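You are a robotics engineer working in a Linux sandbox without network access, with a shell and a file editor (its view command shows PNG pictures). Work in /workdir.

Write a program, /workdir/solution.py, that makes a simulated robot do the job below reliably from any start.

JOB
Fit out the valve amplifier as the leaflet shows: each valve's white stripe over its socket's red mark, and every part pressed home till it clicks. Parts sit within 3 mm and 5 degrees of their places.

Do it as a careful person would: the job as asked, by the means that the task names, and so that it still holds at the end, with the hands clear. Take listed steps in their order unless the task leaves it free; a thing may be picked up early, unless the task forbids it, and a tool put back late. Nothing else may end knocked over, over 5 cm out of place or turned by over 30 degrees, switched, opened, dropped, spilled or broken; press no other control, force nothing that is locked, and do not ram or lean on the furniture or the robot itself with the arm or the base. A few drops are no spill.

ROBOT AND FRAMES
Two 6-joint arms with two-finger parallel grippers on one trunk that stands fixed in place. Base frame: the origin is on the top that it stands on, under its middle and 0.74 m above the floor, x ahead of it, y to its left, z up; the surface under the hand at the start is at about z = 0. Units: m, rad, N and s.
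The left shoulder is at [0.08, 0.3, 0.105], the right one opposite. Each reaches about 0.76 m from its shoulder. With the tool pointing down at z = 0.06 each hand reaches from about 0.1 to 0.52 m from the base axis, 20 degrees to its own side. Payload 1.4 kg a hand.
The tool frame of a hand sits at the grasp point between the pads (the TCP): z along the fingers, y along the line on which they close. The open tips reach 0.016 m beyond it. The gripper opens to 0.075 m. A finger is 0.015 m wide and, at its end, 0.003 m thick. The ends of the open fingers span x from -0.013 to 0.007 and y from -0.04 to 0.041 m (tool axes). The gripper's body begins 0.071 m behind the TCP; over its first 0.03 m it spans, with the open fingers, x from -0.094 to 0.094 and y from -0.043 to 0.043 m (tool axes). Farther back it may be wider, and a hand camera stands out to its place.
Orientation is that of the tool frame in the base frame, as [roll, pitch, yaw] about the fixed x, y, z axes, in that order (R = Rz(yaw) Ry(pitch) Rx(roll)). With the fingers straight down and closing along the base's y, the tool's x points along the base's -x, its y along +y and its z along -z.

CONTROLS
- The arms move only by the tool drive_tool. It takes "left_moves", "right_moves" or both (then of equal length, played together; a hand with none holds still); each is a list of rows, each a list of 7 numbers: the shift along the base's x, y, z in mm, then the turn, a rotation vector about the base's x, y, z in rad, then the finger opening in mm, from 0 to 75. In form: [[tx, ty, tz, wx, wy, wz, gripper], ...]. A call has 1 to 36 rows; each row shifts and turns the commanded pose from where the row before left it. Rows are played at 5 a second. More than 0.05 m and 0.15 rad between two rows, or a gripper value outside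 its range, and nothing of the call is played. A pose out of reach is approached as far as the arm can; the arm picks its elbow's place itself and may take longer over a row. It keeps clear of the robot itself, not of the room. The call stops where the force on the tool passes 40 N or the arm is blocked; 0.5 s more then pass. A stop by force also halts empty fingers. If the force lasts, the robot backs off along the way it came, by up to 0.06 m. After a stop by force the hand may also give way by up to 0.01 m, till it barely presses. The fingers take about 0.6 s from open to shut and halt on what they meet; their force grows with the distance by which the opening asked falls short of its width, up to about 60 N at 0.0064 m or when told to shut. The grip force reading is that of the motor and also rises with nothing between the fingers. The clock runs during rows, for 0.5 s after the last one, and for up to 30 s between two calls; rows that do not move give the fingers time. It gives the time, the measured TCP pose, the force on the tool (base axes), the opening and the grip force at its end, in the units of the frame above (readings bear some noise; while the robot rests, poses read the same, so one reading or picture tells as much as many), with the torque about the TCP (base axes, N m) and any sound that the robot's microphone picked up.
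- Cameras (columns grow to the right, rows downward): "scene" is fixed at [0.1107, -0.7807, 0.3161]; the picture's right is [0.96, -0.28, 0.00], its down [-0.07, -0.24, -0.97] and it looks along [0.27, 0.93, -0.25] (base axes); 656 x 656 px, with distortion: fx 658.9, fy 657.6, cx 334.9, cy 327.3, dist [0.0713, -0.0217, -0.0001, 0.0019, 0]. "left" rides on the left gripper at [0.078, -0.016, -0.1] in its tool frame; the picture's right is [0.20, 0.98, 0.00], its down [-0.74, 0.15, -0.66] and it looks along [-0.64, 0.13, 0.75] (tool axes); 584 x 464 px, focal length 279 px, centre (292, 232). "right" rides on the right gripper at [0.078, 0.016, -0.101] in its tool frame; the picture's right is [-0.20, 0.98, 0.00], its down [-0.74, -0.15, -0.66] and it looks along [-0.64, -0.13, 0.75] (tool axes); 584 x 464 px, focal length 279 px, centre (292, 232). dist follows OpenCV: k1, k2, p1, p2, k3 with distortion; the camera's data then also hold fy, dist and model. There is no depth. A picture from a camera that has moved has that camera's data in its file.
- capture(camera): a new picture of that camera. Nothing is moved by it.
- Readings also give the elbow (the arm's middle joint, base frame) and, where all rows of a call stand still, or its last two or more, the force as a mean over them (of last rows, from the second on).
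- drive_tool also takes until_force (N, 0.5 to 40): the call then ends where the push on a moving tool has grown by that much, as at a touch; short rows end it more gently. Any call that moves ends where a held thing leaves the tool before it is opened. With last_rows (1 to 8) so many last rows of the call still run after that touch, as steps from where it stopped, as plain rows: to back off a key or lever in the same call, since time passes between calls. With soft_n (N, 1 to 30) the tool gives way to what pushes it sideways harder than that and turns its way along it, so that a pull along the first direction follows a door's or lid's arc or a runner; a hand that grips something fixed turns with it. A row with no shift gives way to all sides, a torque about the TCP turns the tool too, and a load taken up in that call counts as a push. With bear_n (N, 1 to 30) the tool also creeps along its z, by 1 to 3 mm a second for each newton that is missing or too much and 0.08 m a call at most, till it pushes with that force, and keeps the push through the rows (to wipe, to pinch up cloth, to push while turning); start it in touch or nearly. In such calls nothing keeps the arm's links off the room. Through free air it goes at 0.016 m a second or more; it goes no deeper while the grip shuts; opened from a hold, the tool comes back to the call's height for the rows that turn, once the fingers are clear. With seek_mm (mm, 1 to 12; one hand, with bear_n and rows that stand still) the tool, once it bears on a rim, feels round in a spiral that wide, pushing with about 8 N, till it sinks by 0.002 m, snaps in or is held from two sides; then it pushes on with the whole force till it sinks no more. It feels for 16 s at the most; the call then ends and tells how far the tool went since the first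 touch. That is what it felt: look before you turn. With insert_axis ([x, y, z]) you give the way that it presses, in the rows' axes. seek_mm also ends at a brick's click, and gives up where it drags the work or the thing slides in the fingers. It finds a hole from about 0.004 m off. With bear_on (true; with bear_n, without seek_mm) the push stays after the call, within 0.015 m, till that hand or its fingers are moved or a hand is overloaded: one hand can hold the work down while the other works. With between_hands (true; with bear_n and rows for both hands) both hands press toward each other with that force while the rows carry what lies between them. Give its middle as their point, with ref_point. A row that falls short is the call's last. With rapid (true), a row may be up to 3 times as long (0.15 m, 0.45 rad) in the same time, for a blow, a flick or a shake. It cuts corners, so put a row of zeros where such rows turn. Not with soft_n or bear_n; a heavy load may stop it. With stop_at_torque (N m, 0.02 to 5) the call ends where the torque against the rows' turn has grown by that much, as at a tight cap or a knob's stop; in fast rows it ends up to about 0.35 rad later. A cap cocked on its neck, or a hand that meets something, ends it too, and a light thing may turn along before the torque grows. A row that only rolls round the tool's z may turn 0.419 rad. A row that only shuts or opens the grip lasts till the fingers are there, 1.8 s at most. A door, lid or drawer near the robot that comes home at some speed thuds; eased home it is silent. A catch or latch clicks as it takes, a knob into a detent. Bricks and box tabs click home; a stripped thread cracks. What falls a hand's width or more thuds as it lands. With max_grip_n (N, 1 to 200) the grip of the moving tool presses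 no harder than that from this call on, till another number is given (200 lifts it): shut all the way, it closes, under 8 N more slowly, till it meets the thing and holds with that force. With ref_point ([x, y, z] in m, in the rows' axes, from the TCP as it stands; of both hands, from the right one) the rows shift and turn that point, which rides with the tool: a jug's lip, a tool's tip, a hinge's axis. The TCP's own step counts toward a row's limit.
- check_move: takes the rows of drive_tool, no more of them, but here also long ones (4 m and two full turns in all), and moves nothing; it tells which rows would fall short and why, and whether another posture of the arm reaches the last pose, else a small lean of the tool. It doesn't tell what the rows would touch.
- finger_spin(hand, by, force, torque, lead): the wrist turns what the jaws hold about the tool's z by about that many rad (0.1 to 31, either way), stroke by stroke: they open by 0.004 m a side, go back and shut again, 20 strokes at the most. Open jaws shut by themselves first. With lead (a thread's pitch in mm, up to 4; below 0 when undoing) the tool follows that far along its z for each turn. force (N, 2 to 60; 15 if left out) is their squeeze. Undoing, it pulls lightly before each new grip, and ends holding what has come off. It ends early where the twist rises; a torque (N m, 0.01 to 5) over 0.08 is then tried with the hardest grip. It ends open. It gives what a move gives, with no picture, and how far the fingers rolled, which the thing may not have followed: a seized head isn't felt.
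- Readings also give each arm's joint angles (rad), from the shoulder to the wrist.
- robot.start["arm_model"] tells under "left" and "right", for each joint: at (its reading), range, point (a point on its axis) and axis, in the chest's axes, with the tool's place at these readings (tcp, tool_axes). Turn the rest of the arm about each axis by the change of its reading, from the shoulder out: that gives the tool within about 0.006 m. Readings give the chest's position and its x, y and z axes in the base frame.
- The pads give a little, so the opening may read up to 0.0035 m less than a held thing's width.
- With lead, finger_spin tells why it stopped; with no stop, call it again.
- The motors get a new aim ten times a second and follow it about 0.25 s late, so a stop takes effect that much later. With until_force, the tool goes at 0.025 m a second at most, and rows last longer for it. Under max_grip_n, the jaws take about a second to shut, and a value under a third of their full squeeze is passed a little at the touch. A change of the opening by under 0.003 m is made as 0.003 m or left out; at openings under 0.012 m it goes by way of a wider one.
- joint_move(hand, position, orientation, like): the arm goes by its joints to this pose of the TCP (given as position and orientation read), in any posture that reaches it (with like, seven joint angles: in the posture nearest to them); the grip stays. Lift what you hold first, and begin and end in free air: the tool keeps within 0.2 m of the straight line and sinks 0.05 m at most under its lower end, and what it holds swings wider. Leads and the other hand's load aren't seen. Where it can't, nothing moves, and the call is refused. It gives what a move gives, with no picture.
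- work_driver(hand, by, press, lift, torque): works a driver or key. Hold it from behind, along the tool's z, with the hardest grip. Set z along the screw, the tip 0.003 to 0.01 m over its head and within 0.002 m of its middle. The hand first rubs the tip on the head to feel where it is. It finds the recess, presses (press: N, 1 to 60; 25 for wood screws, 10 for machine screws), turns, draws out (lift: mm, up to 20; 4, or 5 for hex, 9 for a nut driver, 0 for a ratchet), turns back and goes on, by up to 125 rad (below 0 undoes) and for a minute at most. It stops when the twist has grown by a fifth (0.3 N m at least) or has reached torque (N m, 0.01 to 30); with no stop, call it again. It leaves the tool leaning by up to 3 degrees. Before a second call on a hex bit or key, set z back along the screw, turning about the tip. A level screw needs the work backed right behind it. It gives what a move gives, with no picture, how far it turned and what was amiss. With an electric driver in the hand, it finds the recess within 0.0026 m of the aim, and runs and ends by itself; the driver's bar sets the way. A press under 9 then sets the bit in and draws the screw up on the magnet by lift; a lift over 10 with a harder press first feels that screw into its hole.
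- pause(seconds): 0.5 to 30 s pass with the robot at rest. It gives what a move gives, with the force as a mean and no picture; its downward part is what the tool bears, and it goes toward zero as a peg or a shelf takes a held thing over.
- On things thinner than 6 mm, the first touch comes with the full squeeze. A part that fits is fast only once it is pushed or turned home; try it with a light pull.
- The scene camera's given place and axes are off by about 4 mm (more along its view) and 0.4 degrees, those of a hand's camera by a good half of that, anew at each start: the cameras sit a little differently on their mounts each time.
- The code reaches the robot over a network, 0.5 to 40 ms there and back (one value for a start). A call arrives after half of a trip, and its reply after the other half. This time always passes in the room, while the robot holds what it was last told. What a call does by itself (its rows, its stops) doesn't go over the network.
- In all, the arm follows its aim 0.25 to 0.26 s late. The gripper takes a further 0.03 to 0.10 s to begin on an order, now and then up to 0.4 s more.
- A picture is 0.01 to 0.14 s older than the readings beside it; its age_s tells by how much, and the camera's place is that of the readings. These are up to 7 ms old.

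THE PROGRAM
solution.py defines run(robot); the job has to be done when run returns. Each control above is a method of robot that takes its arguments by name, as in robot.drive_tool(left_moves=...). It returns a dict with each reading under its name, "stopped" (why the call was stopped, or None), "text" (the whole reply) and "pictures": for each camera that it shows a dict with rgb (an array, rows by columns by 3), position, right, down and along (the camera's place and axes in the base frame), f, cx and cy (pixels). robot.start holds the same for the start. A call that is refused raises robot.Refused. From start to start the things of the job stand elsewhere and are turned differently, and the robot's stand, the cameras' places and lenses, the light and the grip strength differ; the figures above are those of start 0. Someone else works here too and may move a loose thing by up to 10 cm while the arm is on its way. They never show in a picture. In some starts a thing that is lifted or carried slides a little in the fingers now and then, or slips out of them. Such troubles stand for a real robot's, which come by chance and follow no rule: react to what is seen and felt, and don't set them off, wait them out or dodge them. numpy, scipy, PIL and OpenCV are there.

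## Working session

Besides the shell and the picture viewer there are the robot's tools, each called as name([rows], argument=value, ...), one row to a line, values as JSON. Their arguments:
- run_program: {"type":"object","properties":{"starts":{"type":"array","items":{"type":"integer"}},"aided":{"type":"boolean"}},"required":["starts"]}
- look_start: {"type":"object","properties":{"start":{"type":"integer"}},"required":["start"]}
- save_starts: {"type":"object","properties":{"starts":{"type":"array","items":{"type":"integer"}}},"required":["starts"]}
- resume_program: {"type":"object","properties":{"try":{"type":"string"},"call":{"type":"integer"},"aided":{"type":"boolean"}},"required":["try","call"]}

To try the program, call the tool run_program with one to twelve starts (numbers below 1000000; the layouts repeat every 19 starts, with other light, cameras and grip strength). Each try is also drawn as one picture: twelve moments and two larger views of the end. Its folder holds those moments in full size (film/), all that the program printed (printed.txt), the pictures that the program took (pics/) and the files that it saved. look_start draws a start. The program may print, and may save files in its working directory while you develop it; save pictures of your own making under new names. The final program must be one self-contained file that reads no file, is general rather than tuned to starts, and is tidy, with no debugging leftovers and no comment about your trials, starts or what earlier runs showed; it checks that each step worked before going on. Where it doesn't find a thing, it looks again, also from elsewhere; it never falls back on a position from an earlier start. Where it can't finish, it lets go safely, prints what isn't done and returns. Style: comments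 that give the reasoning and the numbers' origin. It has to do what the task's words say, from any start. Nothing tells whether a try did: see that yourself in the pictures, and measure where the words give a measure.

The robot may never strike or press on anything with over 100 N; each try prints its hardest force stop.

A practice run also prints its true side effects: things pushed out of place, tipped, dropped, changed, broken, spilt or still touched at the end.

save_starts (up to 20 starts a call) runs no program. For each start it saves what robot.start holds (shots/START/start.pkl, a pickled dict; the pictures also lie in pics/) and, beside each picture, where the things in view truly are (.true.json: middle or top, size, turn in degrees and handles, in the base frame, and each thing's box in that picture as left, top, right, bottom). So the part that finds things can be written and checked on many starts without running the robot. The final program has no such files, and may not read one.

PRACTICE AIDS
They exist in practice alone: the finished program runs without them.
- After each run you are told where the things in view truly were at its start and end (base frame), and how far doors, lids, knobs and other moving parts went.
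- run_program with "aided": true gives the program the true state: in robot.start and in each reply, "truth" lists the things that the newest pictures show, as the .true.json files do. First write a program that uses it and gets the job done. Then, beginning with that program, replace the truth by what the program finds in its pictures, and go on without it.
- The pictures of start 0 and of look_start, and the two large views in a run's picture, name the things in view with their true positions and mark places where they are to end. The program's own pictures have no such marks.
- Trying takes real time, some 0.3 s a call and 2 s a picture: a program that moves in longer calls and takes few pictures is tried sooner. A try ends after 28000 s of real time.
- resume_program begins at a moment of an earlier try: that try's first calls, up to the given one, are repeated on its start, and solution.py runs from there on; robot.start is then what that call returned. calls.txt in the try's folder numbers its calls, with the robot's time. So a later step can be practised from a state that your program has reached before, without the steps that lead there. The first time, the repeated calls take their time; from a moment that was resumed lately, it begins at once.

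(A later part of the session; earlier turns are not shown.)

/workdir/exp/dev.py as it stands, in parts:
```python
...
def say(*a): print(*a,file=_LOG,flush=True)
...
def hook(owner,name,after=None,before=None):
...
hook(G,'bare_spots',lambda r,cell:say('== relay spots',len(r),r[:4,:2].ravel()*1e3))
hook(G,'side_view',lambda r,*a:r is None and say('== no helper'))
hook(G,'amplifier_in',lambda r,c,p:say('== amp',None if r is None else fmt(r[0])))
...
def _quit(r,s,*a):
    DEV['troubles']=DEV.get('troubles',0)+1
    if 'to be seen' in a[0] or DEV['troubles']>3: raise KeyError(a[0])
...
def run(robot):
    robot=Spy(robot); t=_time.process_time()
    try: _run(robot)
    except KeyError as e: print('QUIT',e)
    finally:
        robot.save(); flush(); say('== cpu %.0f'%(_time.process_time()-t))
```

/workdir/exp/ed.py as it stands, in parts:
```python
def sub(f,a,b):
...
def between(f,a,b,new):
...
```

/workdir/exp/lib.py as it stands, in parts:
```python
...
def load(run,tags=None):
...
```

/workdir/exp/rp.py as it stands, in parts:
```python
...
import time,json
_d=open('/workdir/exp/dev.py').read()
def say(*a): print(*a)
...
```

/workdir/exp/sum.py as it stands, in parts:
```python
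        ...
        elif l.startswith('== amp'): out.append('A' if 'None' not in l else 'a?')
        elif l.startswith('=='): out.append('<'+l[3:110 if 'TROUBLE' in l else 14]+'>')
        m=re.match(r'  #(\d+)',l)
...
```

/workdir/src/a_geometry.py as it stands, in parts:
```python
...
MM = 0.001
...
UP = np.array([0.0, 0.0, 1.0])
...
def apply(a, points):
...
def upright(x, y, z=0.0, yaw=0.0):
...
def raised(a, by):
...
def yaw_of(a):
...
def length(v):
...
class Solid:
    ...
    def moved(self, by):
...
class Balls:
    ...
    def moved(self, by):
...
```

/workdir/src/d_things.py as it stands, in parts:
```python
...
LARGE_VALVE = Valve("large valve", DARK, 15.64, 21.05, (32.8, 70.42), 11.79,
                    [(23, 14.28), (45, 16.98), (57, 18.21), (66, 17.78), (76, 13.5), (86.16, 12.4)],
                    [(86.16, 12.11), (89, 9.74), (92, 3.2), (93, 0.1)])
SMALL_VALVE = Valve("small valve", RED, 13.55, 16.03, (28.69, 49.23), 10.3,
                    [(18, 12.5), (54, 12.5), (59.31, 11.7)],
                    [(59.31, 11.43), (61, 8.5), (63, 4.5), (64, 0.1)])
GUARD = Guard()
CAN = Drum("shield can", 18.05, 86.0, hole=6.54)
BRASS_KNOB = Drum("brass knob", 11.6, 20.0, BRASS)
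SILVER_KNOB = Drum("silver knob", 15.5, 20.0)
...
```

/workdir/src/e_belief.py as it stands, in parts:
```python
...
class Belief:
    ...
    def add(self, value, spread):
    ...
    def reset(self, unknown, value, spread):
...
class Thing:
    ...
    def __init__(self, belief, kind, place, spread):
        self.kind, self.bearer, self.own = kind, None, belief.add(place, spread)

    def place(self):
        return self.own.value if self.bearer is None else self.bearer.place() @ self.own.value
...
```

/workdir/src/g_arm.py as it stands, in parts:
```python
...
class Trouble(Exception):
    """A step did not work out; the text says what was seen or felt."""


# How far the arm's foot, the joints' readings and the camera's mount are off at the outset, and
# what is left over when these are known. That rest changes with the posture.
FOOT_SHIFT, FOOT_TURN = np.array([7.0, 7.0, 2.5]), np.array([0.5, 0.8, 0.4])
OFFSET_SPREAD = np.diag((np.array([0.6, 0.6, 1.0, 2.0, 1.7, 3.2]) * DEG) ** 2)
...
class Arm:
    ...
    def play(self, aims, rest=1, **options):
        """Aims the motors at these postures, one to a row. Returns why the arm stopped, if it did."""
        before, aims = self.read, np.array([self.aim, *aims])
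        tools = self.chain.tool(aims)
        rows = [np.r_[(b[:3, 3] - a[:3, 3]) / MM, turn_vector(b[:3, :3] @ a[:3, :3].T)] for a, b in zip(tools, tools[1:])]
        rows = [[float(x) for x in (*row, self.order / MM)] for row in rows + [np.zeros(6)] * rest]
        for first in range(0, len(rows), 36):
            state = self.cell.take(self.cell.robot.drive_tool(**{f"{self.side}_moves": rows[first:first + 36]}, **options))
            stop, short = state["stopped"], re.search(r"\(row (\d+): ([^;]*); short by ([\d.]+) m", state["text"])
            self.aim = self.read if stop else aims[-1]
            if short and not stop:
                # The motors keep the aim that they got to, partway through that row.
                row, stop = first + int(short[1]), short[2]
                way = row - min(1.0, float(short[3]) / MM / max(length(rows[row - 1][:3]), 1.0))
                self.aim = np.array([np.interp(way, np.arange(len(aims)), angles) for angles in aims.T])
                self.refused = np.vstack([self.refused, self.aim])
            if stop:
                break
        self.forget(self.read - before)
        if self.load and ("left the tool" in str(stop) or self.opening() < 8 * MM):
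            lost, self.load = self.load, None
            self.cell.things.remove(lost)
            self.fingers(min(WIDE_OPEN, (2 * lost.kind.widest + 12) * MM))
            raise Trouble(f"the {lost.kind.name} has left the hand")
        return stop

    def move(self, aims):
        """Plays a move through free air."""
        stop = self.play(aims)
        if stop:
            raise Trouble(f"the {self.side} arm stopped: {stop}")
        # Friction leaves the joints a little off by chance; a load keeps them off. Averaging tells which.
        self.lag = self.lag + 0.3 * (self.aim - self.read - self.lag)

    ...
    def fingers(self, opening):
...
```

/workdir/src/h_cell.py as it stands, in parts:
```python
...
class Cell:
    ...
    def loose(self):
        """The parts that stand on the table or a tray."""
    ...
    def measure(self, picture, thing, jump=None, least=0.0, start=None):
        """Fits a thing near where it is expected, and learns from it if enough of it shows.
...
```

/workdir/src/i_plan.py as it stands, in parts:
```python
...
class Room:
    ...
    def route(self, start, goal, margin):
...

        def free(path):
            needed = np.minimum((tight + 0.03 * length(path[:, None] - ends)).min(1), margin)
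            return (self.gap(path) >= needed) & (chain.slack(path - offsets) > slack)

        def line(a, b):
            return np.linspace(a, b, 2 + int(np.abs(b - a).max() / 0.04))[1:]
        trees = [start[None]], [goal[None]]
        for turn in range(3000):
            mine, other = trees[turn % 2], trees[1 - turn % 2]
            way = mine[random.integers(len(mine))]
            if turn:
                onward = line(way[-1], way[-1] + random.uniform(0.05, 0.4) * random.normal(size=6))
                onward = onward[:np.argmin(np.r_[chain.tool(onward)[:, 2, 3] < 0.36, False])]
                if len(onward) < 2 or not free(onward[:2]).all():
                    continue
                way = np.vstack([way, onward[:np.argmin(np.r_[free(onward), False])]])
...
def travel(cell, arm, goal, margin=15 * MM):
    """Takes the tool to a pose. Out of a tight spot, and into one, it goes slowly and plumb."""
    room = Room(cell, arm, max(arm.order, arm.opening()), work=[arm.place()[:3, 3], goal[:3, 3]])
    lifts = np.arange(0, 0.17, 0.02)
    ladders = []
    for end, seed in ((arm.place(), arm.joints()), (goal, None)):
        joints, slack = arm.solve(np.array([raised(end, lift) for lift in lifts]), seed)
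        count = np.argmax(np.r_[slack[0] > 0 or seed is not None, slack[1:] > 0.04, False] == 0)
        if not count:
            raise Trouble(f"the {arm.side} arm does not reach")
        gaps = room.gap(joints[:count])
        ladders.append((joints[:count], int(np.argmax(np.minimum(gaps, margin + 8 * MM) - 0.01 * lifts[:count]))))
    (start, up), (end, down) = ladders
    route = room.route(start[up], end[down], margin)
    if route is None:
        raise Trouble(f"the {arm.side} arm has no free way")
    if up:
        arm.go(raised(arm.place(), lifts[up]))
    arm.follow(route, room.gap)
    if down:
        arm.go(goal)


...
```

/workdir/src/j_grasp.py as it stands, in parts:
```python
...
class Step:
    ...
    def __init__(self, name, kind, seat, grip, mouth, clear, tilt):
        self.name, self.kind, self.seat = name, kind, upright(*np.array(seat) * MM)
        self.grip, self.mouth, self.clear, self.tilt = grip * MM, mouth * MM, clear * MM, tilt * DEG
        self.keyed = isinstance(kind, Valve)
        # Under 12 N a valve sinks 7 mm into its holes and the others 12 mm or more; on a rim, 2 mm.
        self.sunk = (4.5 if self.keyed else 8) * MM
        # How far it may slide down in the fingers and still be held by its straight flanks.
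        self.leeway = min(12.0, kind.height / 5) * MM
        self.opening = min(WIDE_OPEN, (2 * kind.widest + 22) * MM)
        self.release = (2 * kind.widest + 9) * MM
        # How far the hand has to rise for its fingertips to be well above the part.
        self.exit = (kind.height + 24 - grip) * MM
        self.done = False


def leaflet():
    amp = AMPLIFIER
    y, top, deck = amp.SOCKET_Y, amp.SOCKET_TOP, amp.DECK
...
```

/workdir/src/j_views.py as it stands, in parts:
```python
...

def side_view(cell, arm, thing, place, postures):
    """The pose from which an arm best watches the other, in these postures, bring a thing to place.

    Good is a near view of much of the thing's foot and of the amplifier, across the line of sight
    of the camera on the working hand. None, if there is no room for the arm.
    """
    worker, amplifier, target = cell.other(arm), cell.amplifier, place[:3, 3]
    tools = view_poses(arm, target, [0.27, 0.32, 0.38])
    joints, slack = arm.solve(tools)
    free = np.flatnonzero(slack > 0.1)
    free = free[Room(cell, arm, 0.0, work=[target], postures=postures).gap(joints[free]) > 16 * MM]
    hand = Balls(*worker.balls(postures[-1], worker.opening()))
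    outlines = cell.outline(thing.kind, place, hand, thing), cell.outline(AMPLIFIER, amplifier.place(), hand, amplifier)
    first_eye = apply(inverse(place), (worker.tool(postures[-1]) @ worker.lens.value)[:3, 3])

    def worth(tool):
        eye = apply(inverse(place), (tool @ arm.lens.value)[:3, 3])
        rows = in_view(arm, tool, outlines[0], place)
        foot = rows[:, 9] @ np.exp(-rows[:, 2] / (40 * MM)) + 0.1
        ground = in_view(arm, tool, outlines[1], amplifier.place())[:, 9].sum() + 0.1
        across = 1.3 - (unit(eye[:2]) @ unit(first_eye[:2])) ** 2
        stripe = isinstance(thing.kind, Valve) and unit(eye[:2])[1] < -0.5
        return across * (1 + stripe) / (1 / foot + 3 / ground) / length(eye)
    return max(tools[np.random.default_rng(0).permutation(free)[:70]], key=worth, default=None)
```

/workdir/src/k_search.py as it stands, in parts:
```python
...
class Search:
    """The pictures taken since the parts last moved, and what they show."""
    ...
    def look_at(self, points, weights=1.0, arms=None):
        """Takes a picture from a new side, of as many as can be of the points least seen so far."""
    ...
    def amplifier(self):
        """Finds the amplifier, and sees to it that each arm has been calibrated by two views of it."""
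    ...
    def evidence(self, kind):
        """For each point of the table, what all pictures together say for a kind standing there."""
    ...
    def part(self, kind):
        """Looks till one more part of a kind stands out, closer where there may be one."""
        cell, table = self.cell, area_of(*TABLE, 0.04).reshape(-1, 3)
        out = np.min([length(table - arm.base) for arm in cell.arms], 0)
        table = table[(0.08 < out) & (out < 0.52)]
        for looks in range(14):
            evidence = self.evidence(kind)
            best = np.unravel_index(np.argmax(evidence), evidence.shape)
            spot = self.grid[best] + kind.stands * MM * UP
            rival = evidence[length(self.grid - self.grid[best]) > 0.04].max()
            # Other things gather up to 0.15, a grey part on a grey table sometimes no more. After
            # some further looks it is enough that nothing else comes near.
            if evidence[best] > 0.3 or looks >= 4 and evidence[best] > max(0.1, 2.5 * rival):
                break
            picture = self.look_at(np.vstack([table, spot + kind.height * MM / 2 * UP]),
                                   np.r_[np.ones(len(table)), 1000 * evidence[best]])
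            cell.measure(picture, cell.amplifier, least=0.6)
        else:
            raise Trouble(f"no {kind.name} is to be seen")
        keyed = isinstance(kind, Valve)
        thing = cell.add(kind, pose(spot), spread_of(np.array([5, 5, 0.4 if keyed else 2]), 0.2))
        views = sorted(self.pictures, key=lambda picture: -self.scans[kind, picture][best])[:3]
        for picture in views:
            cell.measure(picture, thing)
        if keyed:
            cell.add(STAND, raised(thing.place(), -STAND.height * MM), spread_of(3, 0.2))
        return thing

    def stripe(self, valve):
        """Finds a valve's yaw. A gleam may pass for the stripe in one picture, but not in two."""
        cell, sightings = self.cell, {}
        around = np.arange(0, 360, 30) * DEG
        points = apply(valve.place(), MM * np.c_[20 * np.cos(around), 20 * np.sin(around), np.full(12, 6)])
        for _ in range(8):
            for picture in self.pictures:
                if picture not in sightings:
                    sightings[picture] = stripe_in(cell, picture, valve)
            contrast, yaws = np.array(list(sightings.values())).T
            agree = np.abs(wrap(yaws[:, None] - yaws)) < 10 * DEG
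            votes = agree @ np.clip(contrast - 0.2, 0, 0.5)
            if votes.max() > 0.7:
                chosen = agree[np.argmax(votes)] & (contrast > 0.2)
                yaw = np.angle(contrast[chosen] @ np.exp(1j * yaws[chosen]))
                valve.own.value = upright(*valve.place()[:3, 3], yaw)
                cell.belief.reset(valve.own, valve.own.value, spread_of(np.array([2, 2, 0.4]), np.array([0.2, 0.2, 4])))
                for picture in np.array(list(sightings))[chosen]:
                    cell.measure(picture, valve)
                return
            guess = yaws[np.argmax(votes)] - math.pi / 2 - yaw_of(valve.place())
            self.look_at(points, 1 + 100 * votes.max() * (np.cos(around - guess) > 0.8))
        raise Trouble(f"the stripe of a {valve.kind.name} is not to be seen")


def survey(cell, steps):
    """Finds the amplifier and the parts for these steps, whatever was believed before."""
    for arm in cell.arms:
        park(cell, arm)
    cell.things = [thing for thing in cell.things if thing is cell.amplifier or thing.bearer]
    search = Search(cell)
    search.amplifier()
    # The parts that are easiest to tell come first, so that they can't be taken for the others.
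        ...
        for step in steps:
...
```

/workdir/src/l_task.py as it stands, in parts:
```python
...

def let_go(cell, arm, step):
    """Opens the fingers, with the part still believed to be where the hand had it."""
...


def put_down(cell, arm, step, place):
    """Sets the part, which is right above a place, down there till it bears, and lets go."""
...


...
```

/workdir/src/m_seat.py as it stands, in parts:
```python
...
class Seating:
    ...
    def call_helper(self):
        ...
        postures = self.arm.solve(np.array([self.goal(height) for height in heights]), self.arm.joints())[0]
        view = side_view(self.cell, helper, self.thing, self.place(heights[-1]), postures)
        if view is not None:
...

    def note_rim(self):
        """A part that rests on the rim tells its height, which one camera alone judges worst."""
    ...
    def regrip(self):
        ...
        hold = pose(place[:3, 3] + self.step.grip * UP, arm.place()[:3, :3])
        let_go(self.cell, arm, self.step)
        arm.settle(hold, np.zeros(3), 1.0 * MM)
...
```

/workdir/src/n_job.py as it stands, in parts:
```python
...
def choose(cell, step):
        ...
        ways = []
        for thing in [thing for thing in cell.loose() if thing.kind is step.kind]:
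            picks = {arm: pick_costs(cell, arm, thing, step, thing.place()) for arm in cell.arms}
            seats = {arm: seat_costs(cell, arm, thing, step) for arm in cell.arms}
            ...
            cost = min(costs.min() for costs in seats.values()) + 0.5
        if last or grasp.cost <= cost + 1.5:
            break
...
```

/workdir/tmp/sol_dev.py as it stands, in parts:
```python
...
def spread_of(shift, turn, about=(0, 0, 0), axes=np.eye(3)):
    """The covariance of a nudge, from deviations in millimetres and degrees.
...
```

View /workdir/tmp/a.png

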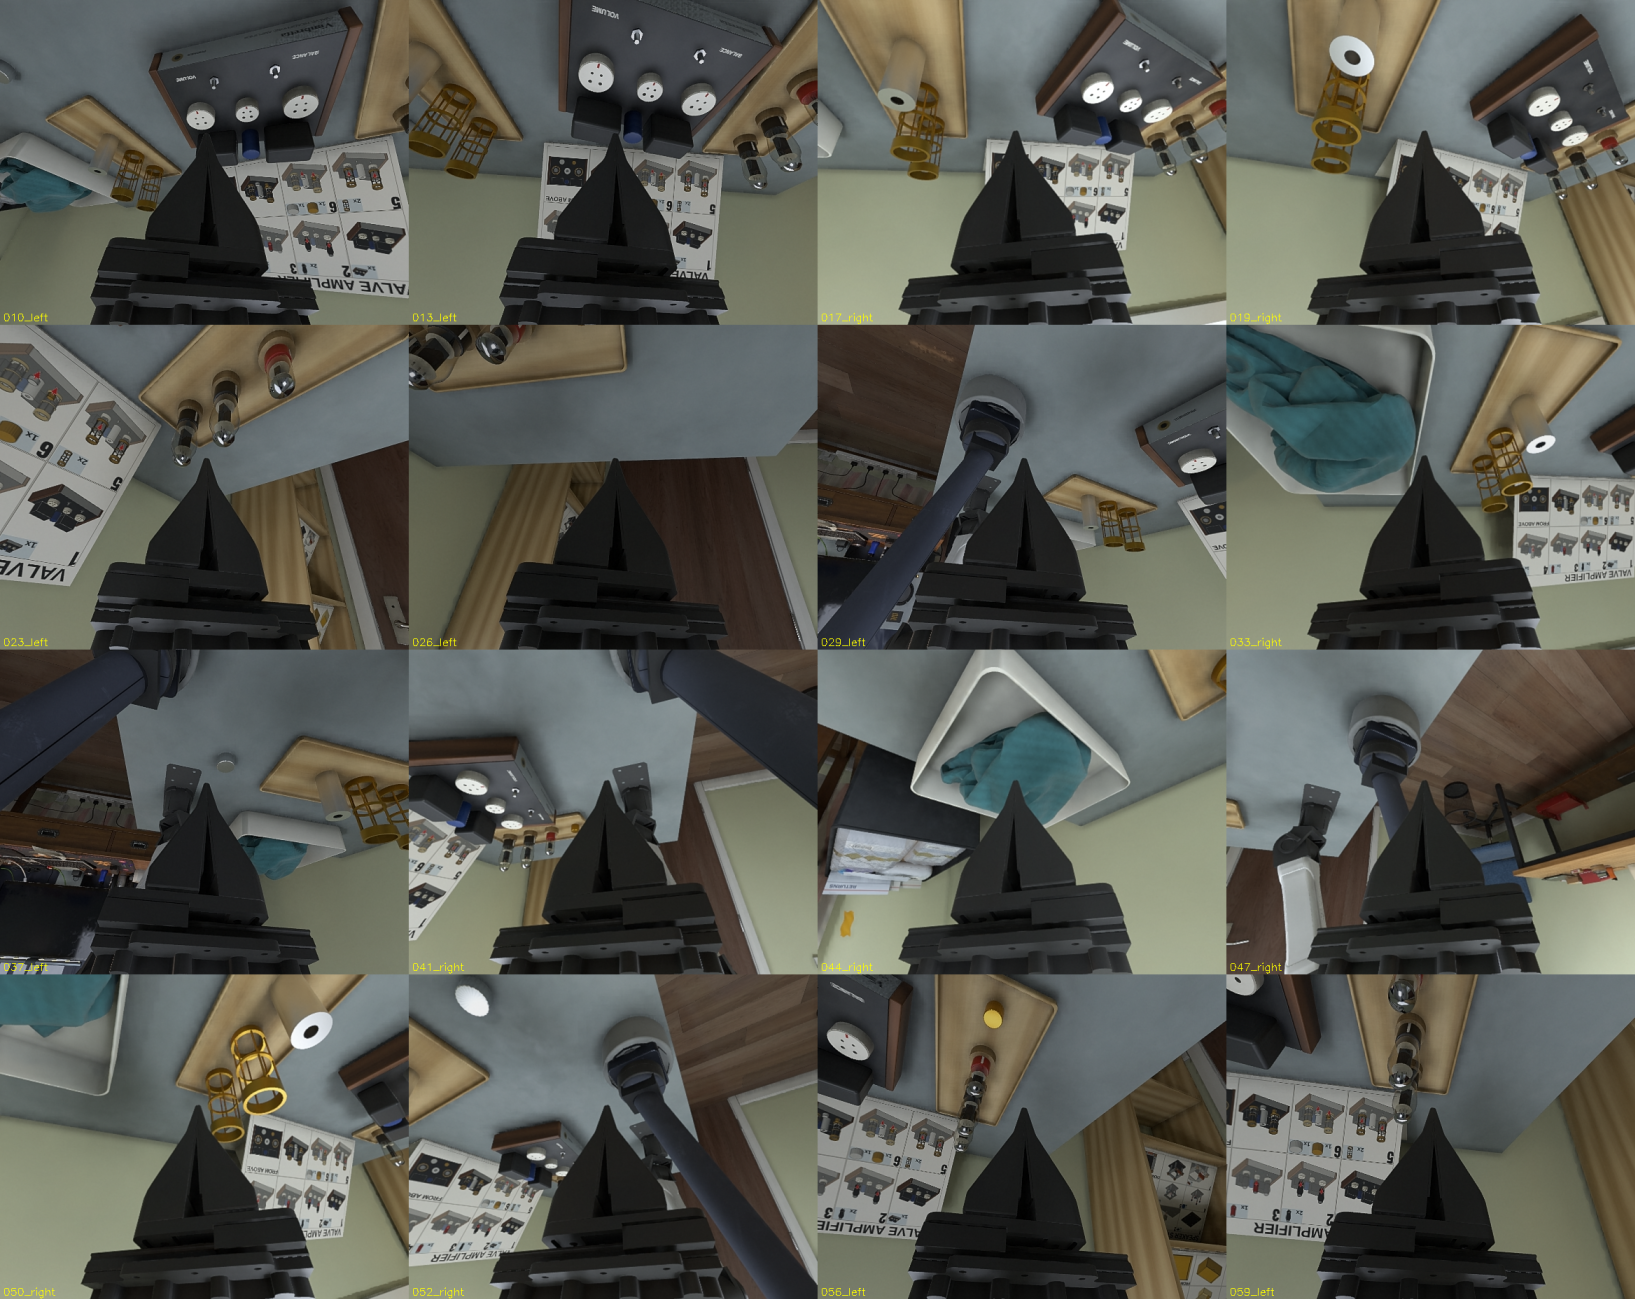

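```bash
cd /workdir/exp && python3 - <<'E'
from ed import *
# lost part stays as an obstacle
sub('src/g_arm.py','''            lost, self.load = self.load, None
            self.cell.things.remove(lost)
            self.fingers(''','''            lost = self.unload()
            self.fingers(''')
sub('src/g_arm.py','''    def move(self, aims):''','''    def unload(self):
        """The part in the hand is from now on taken to stand upright where the hand had it."""
        thing, place = self.load, self.load.place()
        self.load, thing.bearer = None, None
        self.cell.belief.reset(thing.own, upright(*place[:3, 3], yaw_of(place)), spread_of(1.5, np.array([0.2, 0.2, 2])))
        return thing

    def move(self, aims):''')
between('src/l_task.py','def let_go(cell','def put_down(','''def let_go(arm, step):
    arm.unload()
    arm.fingers(step.release)


''')
sub('src/l_task.py','let_go(cell, arm, step)','let_go(arm, step)')
sub('src/m_seat.py','let_go(self.cell, arm, self.step)','let_go(arm, self.step)')
sub('src/m_seat.py','let_go(cell, arm, step)','let_go(arm, step)')
sub('src/e_belief.py','''        self.kind, self.bearer, self.own = kind, None, belief.add(place, spread)
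''','''        self.kind, self.bearer, self.own = kind, None, belief.add(place, spread)
        self.home = place
''')
# helper
sub('src/g_arm.py','''    """A step did not work out; the text says what was seen or felt."""
''','''    """A step did not work out; the text says what was seen or felt."""


class NoWay(Trouble):
    """No way to a pose was found, and nothing has moved."""
''')
sub('src/i_plan.py','''raise Trouble(f"the {arm.side} arm does not reach")''','''raise NoWay(f"the {arm.side} arm does not reach")''')
sub('src/i_plan.py','''raise Trouble(f"the {arm.side} arm has no free way")''','''raise NoWay(f"the {arm.side} arm has no free way")''')
sub('src/i_plan.py','range(3000)','range(1500)')
sub('src/j_views.py','def side_view(','def side_views(')
sub('src/j_views.py','"""The pose from which an arm best watches the other, in these postures, bring a thing to place.','"""Poses from which an arm can watch the other, in these postures, bring a thing to place.')
sub('src/j_views.py','''    Good is a near view of much of the thing's foot and of the amplifier, across the line of sight
    of the camera on the working hand. None, if there is no room for the arm.''','''    The best come first: near views of much of the thing's foot and of the amplifier, across the
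    line of sight of the camera on the working hand.''')
sub('src/j_views.py','return max(tools[np.random.default_rng(0).permutation(free)[:70]], key=worth, default=None)','return sorted(tools[np.random.default_rng(0).permutation(free)[:70]], key=worth, reverse=True)')
between('src/m_seat.py','        view = side_view(','    def note_rim','''        views = side_views(self.cell, helper, self.thing, self.place(heights[-1]), postures)
        helper.order = 0.0
        while views and helper not in self.eyes:
            try:
                travel(self.cell, helper, views[0])
                self.eyes.append(helper)
            except NoWay:
                views = [view for view in views if length(view[:3, 3] - views[0][:3, 3]) > 0.12]

''')
sub('exp/dev.py',"hook(G,'side_view',lambda r,*a:r is None and say('== no helper'))","hook(Seating,'call_helper',lambda r,s:len(s.eyes)<2 and say('== no helper'))")
sub('exp/dev.py',"    DEV['troubles']=DEV","    if isinstance(s,NoWay): return\n    DEV['troubles']=DEV")
sub('exp/dev.py',"say('== cpu %.0f'%(_time.process_time()-t))","import resource; say('== cpu %.0f %d'%(_time.process_time()-t,resource.getrusage(0).ru_maxrss//1000))")
sub('exp/sum.py',"else 14]","else 16]")
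# search
between('src/k_search.py','''        for looks in range(14):
            evidence''','''            evidence = self.evidence(kind)''','''        # The parts came in sets, so one is likelier near the others.
        likely = 1 + 4 * sum(np.exp(-(length(table - thing.place()[:3, 3]) / 0.14) ** 2) for thing in cell.loose())
        for looks in range(20):
''')
sub('src/k_search.py','np.r_[np.ones(len(table)), 1000 * evidence[best]])','np.r_[likely * np.ones(len(table)), 2000 * max(evidence[best] - 0.07, 0)])')
sub('src/k_search.py','''    def stripe(self, valve):''','''    def on_seat(self, step, thing):
        """Whether a part that has left the hand over its seat stands there, though not home."""
        cell, found, expected = self.cell, 0.0, 1.0
        place = cell.amplifier.place() @ raised(step.seat, step.mouth / 2)
        spread = spread_of(np.array([1.5, 1.5, step.mouth / 2 / MM]), np.array([1.5, 1.5, 4]))
        cell.belief.reset(thing.own, place, spread)
        for _ in range(3):
            picture = self.look_at(apply(place, thing.kind.height * MM * UP))
            cell.measure(picture, cell.amplifier, least=0.6)
            fit = cell.measure(picture, thing, least=0.5)
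            found, expected = found + fit.found, expected + fit.expected
        if found < 0.5 * expected:
            cell.things.remove(thing)
        return thing in cell.things

    def stripe(self, valve):''')
between('src/k_search.py','''    cell.things = [thing for thing in cell.things if thing is cell.amplifier''',None,'''    strays = [thing for thing in cell.loose() if steps[0].over_seat(cell, thing)]
    cell.things = [thing for thing in cell.things if thing is cell.amplifier or thing.bearer] + strays
    search = Search(cell)
    search.amplifier()
    strays = [thing for thing in strays if search.on_seat(steps[0], thing)]
    # The parts that are easiest to tell come first, so that they can't be taken for the others.
    for kind in (GUARD, LARGE_VALVE, SMALL_VALVE, CAN, BRASS_KNOB, SILVER_KNOB):
        for step in steps[len(strays):]:
            if step.kind is kind:
                search.part(kind)
    for thing in cell.loose():
        if isinstance(thing.kind, Valve) and thing not in strays:
            search.stripe(thing)
''')
sub('src/j_grasp.py','''        self.done = False
''','''        self.done = False

    def over_seat(self, cell, thing):
        return length((cell.amplifier.place() @ self.seat - thing.place())[:2, 3]) < 20 * MM
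''')
sub('src/n_job.py','''        for thing in [thing for thing in cell.loose() if thing.kind is step.kind]:
''','''        things = [thing for thing in cell.loose() if thing.kind is step.kind]
        for thing in [thing for thing in things if step.over_seat(cell, thing)] or things:
''')
sub('src/n_job.py','if last or grasp.cost <= cost + 1.5:','if last or grasp.cost <= cost + 1.5 or step.over_seat(cell, thing):')
E
cd /workdir && python3 exp/build.py exp/dev.py
```

```text
(no output)
```

run_program(starts=[115,119,120,118,126,127], aided=true)

```text
start 115: the program ran to its end; ended at 1023 s after 508 calls; force stops 0; side effects: none; picture: runs/030_start115/film.png
truly, at the start (base frame, m): valve amplifier middle [0.246, 0.15, 0.048], turned -90.0 degrees; large valve middle [0.371, 0.4, 0.059], turned -89.0 degrees; large valve middle [0.301, 0.399, 0.059], turned -89.0 degrees; small valve middle [0.231, 0.398, 0.044], turned -89.0 degrees; shield can middle [0.245, -0.171, 0.047], turned -88.0 degrees; valve guard middle [0.4, -0.167, 0.062], turned -88.0 degrees; valve guard middle [0.32, -0.169, 0.062], turned -88.0 degrees; volume knob middle [-0.036, -0.147, 0.01], turned 61.0 degrees; balance knob middle [0.156, 0.397, 0.014], turned -89.0 degrees; teal t-shirt middle [0.269, -0.432, 0.05], its own corners (two of the hem, then the upper outer ends) [[0.226, -0.53, 0.006], [0.245, -0.498, 0.005], [0.309, -0.528, 0.035], [0.294, -0.528, 0.008]], the middle of its top edge [0.291, -0.373, 0.083], 12% lying open; guard tray middle [0.29, -0.17, 0.007], turned -88.0 degrees; washing basket middle [0.275, -0.428, 0.035], turned 180.0 degrees; valve tray middle [0.266, 0.399, 0.01], turned -89.0 degrees; amplifier leaflet middle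 [0.529, 0.132, 0.133], turned -91.0 degrees
truly, at the end (base frame, m): valve amplifier middle [0.246, 0.15, 0.048], turned -90.0 degrees; large valve middle [0.243, 0.082, 0.102], turned -90.0 degrees; large valve middle [0.242, 0.218, 0.102], turned -90.0 degrees; small valve middle [0.243, 0.151, 0.087], turned -90.0 degrees; shield can middle [0.242, 0.15, 0.089], turned -8.0 degrees; valve guard middle [0.243, 0.082, 0.104], turned 11.0 degrees; valve guard middle [0.242, 0.218, 0.104], turned -36.0 degrees; volume knob middle [0.191, 0.114, 0.059], turned -9.0 degrees; balance knob middle [0.19, 0.186, 0.059], turned 141.0 degrees; teal t-shirt middle [0.269, -0.432, 0.05], its own corners (two of the hem, then the upper outer ends) [[0.226, -0.53, 0.006], [0.245, -0.498, 0.005], [0.309, -0.528, 0.035], [0.294, -0.528, 0.008]], the middle of its top edge [0.291, -0.373, 0.083], 12% lying open; washing basket middle [0.275, -0.428, 0.035], turned 180.0 degrees; valve tray middle [0.266, 0.399, 0.01], turned -89.0 degrees; guard tray middle [0.291, -0.17, 0.007], turned -88.0 degrees; amplifier leaflet middle [0.529, 0.132, 0.133], turned -91.0 degrees
Looking again, since row 1 steps farther than a row can; nothing moved.
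Looking again, since row 1 steps farther than a row can; nothing moved.
All parts have clicked home.

start 119: the program ran to its end; ended at 708 s after 359 calls; force stops 0; side effects: none; picture: runs/030_start119/film.png
truly, at the start (base frame, m): valve amplifier middle [0.328, 0.073, 0.048], turned -179.0 degrees; large valve middle [0.463, 0.275, 0.059], turned -84.0 degrees; large valve middle [0.393, 0.268, 0.059], turned -84.0 degrees; small valve middle [0.324, 0.26, 0.044], turned -84.0 degrees; shield can middle [0.329, -0.287, 0.047], turned -90.0 degrees; valve guard middle [0.484, -0.287, 0.062], turned -90.0 degrees; valve guard middle [0.404, -0.287, 0.062], turned -90.0 degrees; volume knob middle [0.161, -0.301, 0.01], turned 9.0 degrees; balance knob middle [0.249, 0.252, 0.014], turned -84.0 degrees; valve tray middle [0.358, 0.264, 0.01], turned -84.0 degrees; guard tray middle [0.374, -0.287, 0.007], turned -90.0 degrees; teal t-shirt middle [0.369, -0.532, 0.05], its own corners (two of the hem, then the upper outer ends) [[0.326, -0.63, 0.006], [0.345, -0.598, 0.005], [0.409, -0.628, 0.035], [0.394, -0.628, 0.008]], the middle of its top edge [0.391, -0.473, 0.083], 12% lying open; washing basket middle [0.375, -0.528, 0.035], turned 180.0 degrees; amplifier leaflet middle [0.631, 0.014, 0.133], turned -90.0 degrees
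truly, at the end (base frame, m): valve amplifier middle [0.328, 0.073, 0.048], turned -179.0 degrees; large valve middle [0.26, 0.075, 0.102], turned -179.0 degrees; large valve middle [0.396, 0.078, 0.102], turned -179.0 degrees; small valve middle [0.328, 0.077, 0.087], turned -179.0 degrees; shield can middle [0.328, 0.077, 0.089], turned 2.0 degrees; valve guard middle [0.26, 0.075, 0.104], turned -58.0 degrees; valve guard middle [0.396, 0.078, 0.104], turned -48.0 degrees; volume knob middle [0.291, 0.128, 0.059], turned 141.0 degrees; balance knob middle [0.363, 0.129, 0.059], turned 0.0 degrees; teal t-shirt middle [0.369, -0.532, 0.05], its own corners (two of the hem, then the upper outer ends) [[0.326, -0.63, 0.006], [0.345, -0.598, 0.005], [0.409, -0.628, 0.035], [0.394, -0.628, 0.008]], the middle of its top edge [0.391, -0.473, 0.083], 12% lying open; washing basket middle [0.375, -0.528, 0.035], turned 180.0 degrees; valve tray middle [0.358, 0.264, 0.01], turned -84.0 degrees; guard tray middle [0.374, -0.287, 0.007], turned -90.0 degrees
All parts have clicked home.

start 120: the program ran to its end; ended at 581 s after 303 calls; force stops 0; side effects: none; picture: runs/030_start120/film.png
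truly, at the start (base frame, m): valve amplifier middle [0.375, 0.122, 0.048], turned -119.0 degrees; large valve middle [0.459, 0.371, 0.059], turned -93.0 degrees; large valve middle [0.389, 0.375, 0.059], turned -93.0 degrees; small valve middle [0.319, 0.379, 0.044], turned -93.0 degrees; shield can middle [0.325, -0.145, 0.047], turned -90.0 degrees; valve guard middle [0.48, -0.145, 0.062], turned -90.0 degrees; valve guard middle [0.4, -0.145, 0.062], turned -90.0 degrees; volume knob middle [0.116, -0.16, 0.01], turned -113.0 degrees; balance knob middle [0.244, 0.383, 0.014], turned -93.0 degrees; valve tray middle [0.354, 0.377, 0.01], turned -93.0 degrees; teal t-shirt middle [0.369, -0.432, 0.05], its own corners (two of the hem, then the upper outer ends) [[0.326, -0.53, 0.006], [0.345, -0.498, 0.005], [0.409, -0.528, 0.035], [0.394, -0.528, 0.008]], the middle of its top edge [0.391, -0.373, 0.083], 12% lying open; washing basket middle [0.375, -0.428, 0.035], turned 180.0 degrees; guard tray middle [0.37, -0.145, 0.007], turned -90.0 degrees; amplifier leaflet middle [0.622, 0.159, 0.133], turned -90.0 degrees
truly, at the end (base frame, m): valve amplifier middle [0.375, 0.122, 0.048], turned -119.0 degrees; large valve middle [0.339, 0.064, 0.102], turned -119.0 degrees; large valve middle [0.405, 0.183, 0.102], turned -119.0 degrees; shield can middle [0.372, 0.124, 0.089], turned -78.0 degrees; valve guard middle [0.339, 0.064, 0.104], turned -59.0 degrees; valve guard middle [0.405, 0.183, 0.104], turned -110.0 degrees; volume knob middle [0.309, 0.117, 0.059], turned -2.0 degrees; balance knob middle [0.344, 0.18, 0.059], turned -162.0 degrees; teal t-shirt middle [0.369, -0.432, 0.05], its own corners (two of the hem, then the upper outer ends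) [[0.326, -0.53, 0.006], [0.345, -0.498, 0.005], [0.409, -0.528, 0.035], [0.394, -0.528, 0.008]], the middle of its top edge [0.391, -0.373, 0.083], 12% lying open; washing basket middle [0.375, -0.428, 0.035], turned 180.0 degrees; valve tray middle [0.354, 0.377, 0.01], turned -93.0 degrees; guard tray middle [0.37, -0.145, 0.007], turned -90.0 degrees
All parts have clicked home.

start 118: the program ran to its end; ended at 737 s after 402 calls; force stops 0; side effects: none; picture: runs/030_start118/film.png
truly, at the start (base frame, m): valve amplifier middle [0.347, 0.035, 0.048], turned -180.0 degrees; large valve middle [0.47, 0.318, 0.059], turned -89.0 degrees; large valve middle [0.4, 0.317, 0.059], turned -89.0 degrees; small valve middle [0.33, 0.316, 0.044], turned -89.0 degrees; shield can middle [0.318, -0.218, 0.047], turned -88.0 degrees; valve guard middle [0.473, -0.213, 0.062], turned -88.0 degrees; valve guard middle [0.393, -0.215, 0.062], turned -88.0 degrees; volume knob middle [0.231, -0.33, 0.01], turned -170.0 degrees; balance knob middle [0.255, 0.315, 0.014], turned -89.0 degrees; valve tray middle [0.365, 0.316, 0.01], turned -89.0 degrees; guard tray middle [0.363, -0.216, 0.007], turned -88.0 degrees; teal t-shirt middle [0.369, -0.532, 0.05], its own corners (two of the hem, then the upper outer ends) [[0.326, -0.63, 0.006], [0.345, -0.598, 0.005], [0.409, -0.628, 0.035], [0.394, -0.628, 0.008]], the middle of its top edge [0.391, -0.473, 0.083], 12% lying open; washing basket middle [0.375, -0.528, 0.035], turned 180.0 degrees; amplifier leaflet middle [0.63, 0.025, 0.133], turned -91.0 degrees
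truly, at the end (base frame, m): valve amplifier middle [0.347, 0.035, 0.048], turned -180.0 degrees; large valve middle [0.278, 0.038, 0.102], turned -180.0 degrees; large valve middle [0.414, 0.039, 0.102], turned -180.0 degrees; small valve middle [0.347, 0.039, 0.087], turned -180.0 degrees; shield can middle [0.346, 0.039, 0.089], turned -74.0 degrees; valve guard middle [0.278, 0.038, 0.104], turned 3.0 degrees; valve guard middle [0.414, 0.039, 0.104], turned -47.0 degrees; volume knob middle [0.31, 0.09, 0.059], turned -148.0 degrees; balance knob middle [0.382, 0.091, 0.059], turned -20.0 degrees; teal t-shirt middle [0.369, -0.532, 0.05], its own corners (two of the hem, then the upper outer ends) [[0.326, -0.63, 0.006], [0.345, -0.598, 0.005], [0.409, -0.628, 0.035], [0.394, -0.628, 0.008]], the middle of its top edge [0.391, -0.473, 0.083], 12% lying open; valve tray middle [0.364, 0.316, 0.01], turned -89.0 degrees; washing basket middle [0.375, -0.528, 0.035], turned 180.0 degrees; guard tray middle [0.363, -0.216, 0.007], turned -88.0 degrees
All parts have clicked home.

start 126: the program ran to its end; ended at 676 s after 347 calls; force stops 0; side effects: none; picture: runs/030_start126/film.png
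truly, at the start (base frame, m): valve amplifier middle [0.281, 0.202, 0.048], turned 178.0 degrees; large valve middle [0.457, 0.385, 0.059], turned -92.0 degrees; large valve middle [0.387, 0.387, 0.059], turned -92.0 degrees; small valve middle [0.317, 0.389, 0.044], turned -92.0 degrees; shield can middle [0.371, -0.181, 0.047], turned -90.0 degrees; valve guard middle [0.526, -0.181, 0.062], turned -90.0 degrees; valve guard middle [0.446, -0.181, 0.062], turned -90.0 degrees; volume knob middle [0.117, -0.145, 0.01], turned -79.0 degrees; balance knob middle [0.242, 0.392, 0.014], turned -92.0 degrees; teal t-shirt middle [0.369, -0.432, 0.05], its own corners (two of the hem, then the upper outer ends) [[0.326, -0.53, 0.006], [0.345, -0.498, 0.005], [0.409, -0.528, 0.035], [0.394, -0.528, 0.008]], the middle of its top edge [0.391, -0.373, 0.083], 12% lying open; guard tray middle [0.416, -0.181, 0.007], turned -90.0 degrees; washing basket middle [0.375, -0.428, 0.035], turned 180.0 degrees; valve tray middle [0.352, 0.388, 0.01], turned -92.0 degrees
truly, at the end (base frame, m): valve amplifier middle [0.281, 0.202, 0.048], turned 178.0 degrees; large valve middle [0.213, 0.208, 0.102], turned 178.0 degrees; large valve middle [0.349, 0.203, 0.102], turned 178.0 degrees; small valve middle [0.281, 0.206, 0.087], turned 178.0 degrees; shield can middle [0.281, 0.206, 0.089], turned -2.0 degrees; valve guard middle [0.214, 0.208, 0.104], turned 4.0 degrees; valve guard middle [0.349, 0.204, 0.104], turned -117.0 degrees; volume knob middle [0.247, 0.259, 0.059], turned -21.0 degrees; teal t-shirt middle [0.369, -0.432, 0.05], its own corners (two of the hem, then the upper outer ends) [[0.326, -0.53, 0.006], [0.345, -0.498, 0.005], [0.409, -0.528, 0.035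], [0.394, -0.528, 0.008]], the middle of its top edge [0.391, -0.373, 0.083], 12% lying open; washing basket middle [0.375, -0.428, 0.035], turned 180.0 degrees; valve tray middle [0.352, 0.388, 0.01], turned -92.0 degrees; guard tray middle [0.416, -0.181, 0.007], turned -90.0 degrees; amplifier leaflet middle [0.629, 0.206, 0.133], turned -91.0 degrees
All parts have clicked home.

start 127: the program ran to its end; ended at 665 s after 348 calls; force stops 0; side effects: none; picture: runs/030_start127/film.png
truly, at the start (base frame, m): valve amplifier middle [0.275, -0.009, 0.048], turned -150.0 degrees; large valve middle [0.45, 0.217, 0.059], turned -99.0 degrees; large valve middle [0.381, 0.227, 0.059], turned -99.0 degrees; small valve middle [0.311, 0.238, 0.044], turned -99.0 degrees; shield can middle [0.322, -0.319, 0.047], turned -88.0 degrees; valve guard middle [0.477, -0.313, 0.062], turned -88.0 degrees; valve guard middle [0.397, -0.316, 0.062], turned -88.0 degrees; volume knob middle [0.244, -0.346, 0.014], turned 97.0 degrees; valve tray middle [0.346, 0.232, 0.01], turned -99.0 degrees; guard tray middle [0.367, -0.317, 0.007], turned -88.0 degrees; amplifier leaflet middle [0.625, -0.02, 0.133], turned -90.0 degrees; teal t-shirt middle [0.369, -0.582, 0.05], its own corners (two of the hem, then the upper outer ends) [[0.326, -0.68, 0.006], [0.345, -0.648, 0.005], [0.409, -0.678, 0.035], [0.394, -0.678, 0.008]], the middle of its top edge [0.391, -0.523, 0.083], 12% lying open; washing basket middle [0.375, -0.578, 0.035], turned 180.0 degrees
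truly, at the end (base frame, m): valve amplifier middle [0.274, -0.009, 0.048], turned -150.0 degrees; large valve middle [0.213, -0.04, 0.102], turned -150.0 degrees; large valve middle [0.331, 0.028, 0.102], turned -150.0 degrees; shield can middle [0.272, -0.006, 0.089], turned -68.0 degrees; valve guard middle [0.213, -0.039, 0.104], turned -48.0 degrees; valve guard middle [0.331, 0.028, 0.104], turned -77.0 degrees; volume knob middle [0.215, 0.022, 0.059], turned -143.0 degrees; balance knob middle [0.278, 0.057, 0.059], turned 30.0 degrees; guard tray middle [0.367, -0.317, 0.007], turned -88.0 degrees; teal t-shirt middle [0.369, -0.582, 0.05], its own corners (two of the hem, then the upper outer ends) [[0.326, -0.68, 0.006], [0.345, -0.648, 0.005], [0.409, -0.678, 0.035], [0.394, -0.678, 0.008]], the middle of its top edge [0.391, -0.523, 0.083], 12% lying open; valve tray middle [0.346, 0.233, 0.01], turned -99.0 degrees; washing basket middle [0.375, -0.578, 0.035], turned 180.0 degrees
All parts have clicked home.
```

```bash
cd /workdir && python3 exp/sum.py 030
```

```text
030_start115 L1 A |fir@41 lt30 r0 * |sec@71 lt30 r2 * |sma@107 lt20 r0 * |shi@138 rt35 <TROUBLE ('the left arm has no free way',) ['run', 'fit_part', 'run', 'call_helper', 'travel']> r0 * |fir@168 rt55 r0 #200{'stopped': 'stopped in row 5 (right hand): the arm was blocked; the c <regrip> |fir@247 rt55 r1 #279{'stopped': 'stopped in row 5 (right hand): the arm was blocked; the c <regrip> |fir@339 lt45 r1 * |sec@378 rt40 <TROUBLE ('the left arm has no free way',) ['run', 'fit_part', 'run', 'call_helper', 'travel']> r0 * |bal@415 lt-10 r3 * |vol@466 rt-10 r0 * <cpu 223 381>

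030_start118 L4 A |fir@32 lt35 r2 * |sec@71 lt30 r9 * |sma@133 lt55 r0 * |shi@171 rt35 r2 * |fir@207 rt45 r0 * |sec@241 rt40 r0 * |bal@277 lt-5 r3 * |vol@325 <relay spots 1> rt0 lt-10 r2 * <cpu 139 338>

030_start119 L5 A |fir@41 lt30 r1 * |sec@75 lt30 r9 * |sma@138 lt55 r0 * |shi@171 rt45 r0 * |fir@202 rt50 r0 * |sec@234 rt40 r0 * |bal@264 lt0 r0 * |vol@294 <relay spots 1> rt-20 lt0 r0 * <cpu 145 377>

030_start120 L6 A |fir@35 lt30 r1 * |sec@66 lt30 r1 * |sma@98 lt45 r0 * |shi@130 lt45 r0 * |fir@164 lt50 r1 * |sec@200 rt45 r0 * |bal@235 lt40 r0 * |vol@268 rt-15 r0 * <cpu 111 340>

030_start126 L12 A |fir@37 lt30 r1 * |sec@73 lt25 r0 * |sma@107 lt25 r3 * |shi@153 rt50 r0 * |fir@185 lt60 r0 * |sec@223 rt55 r0 * |bal@257 lt0 r5 * |vol@307 lt0 r1 * <cpu 126 346>

030_start127 L13 A |fir@32 lt30 r3 * |sec@72 lt30 r2 * |sma@107 lt45 r0 * |shi@140 rt35 r0 * |fir@171 rt45 r0 * |sec@202 rt40 r0 * |bal@236 <relay spots 1> lt-5 rt0 r2 * |vol@311 rt0 r0 * <cpu 134 344>
```

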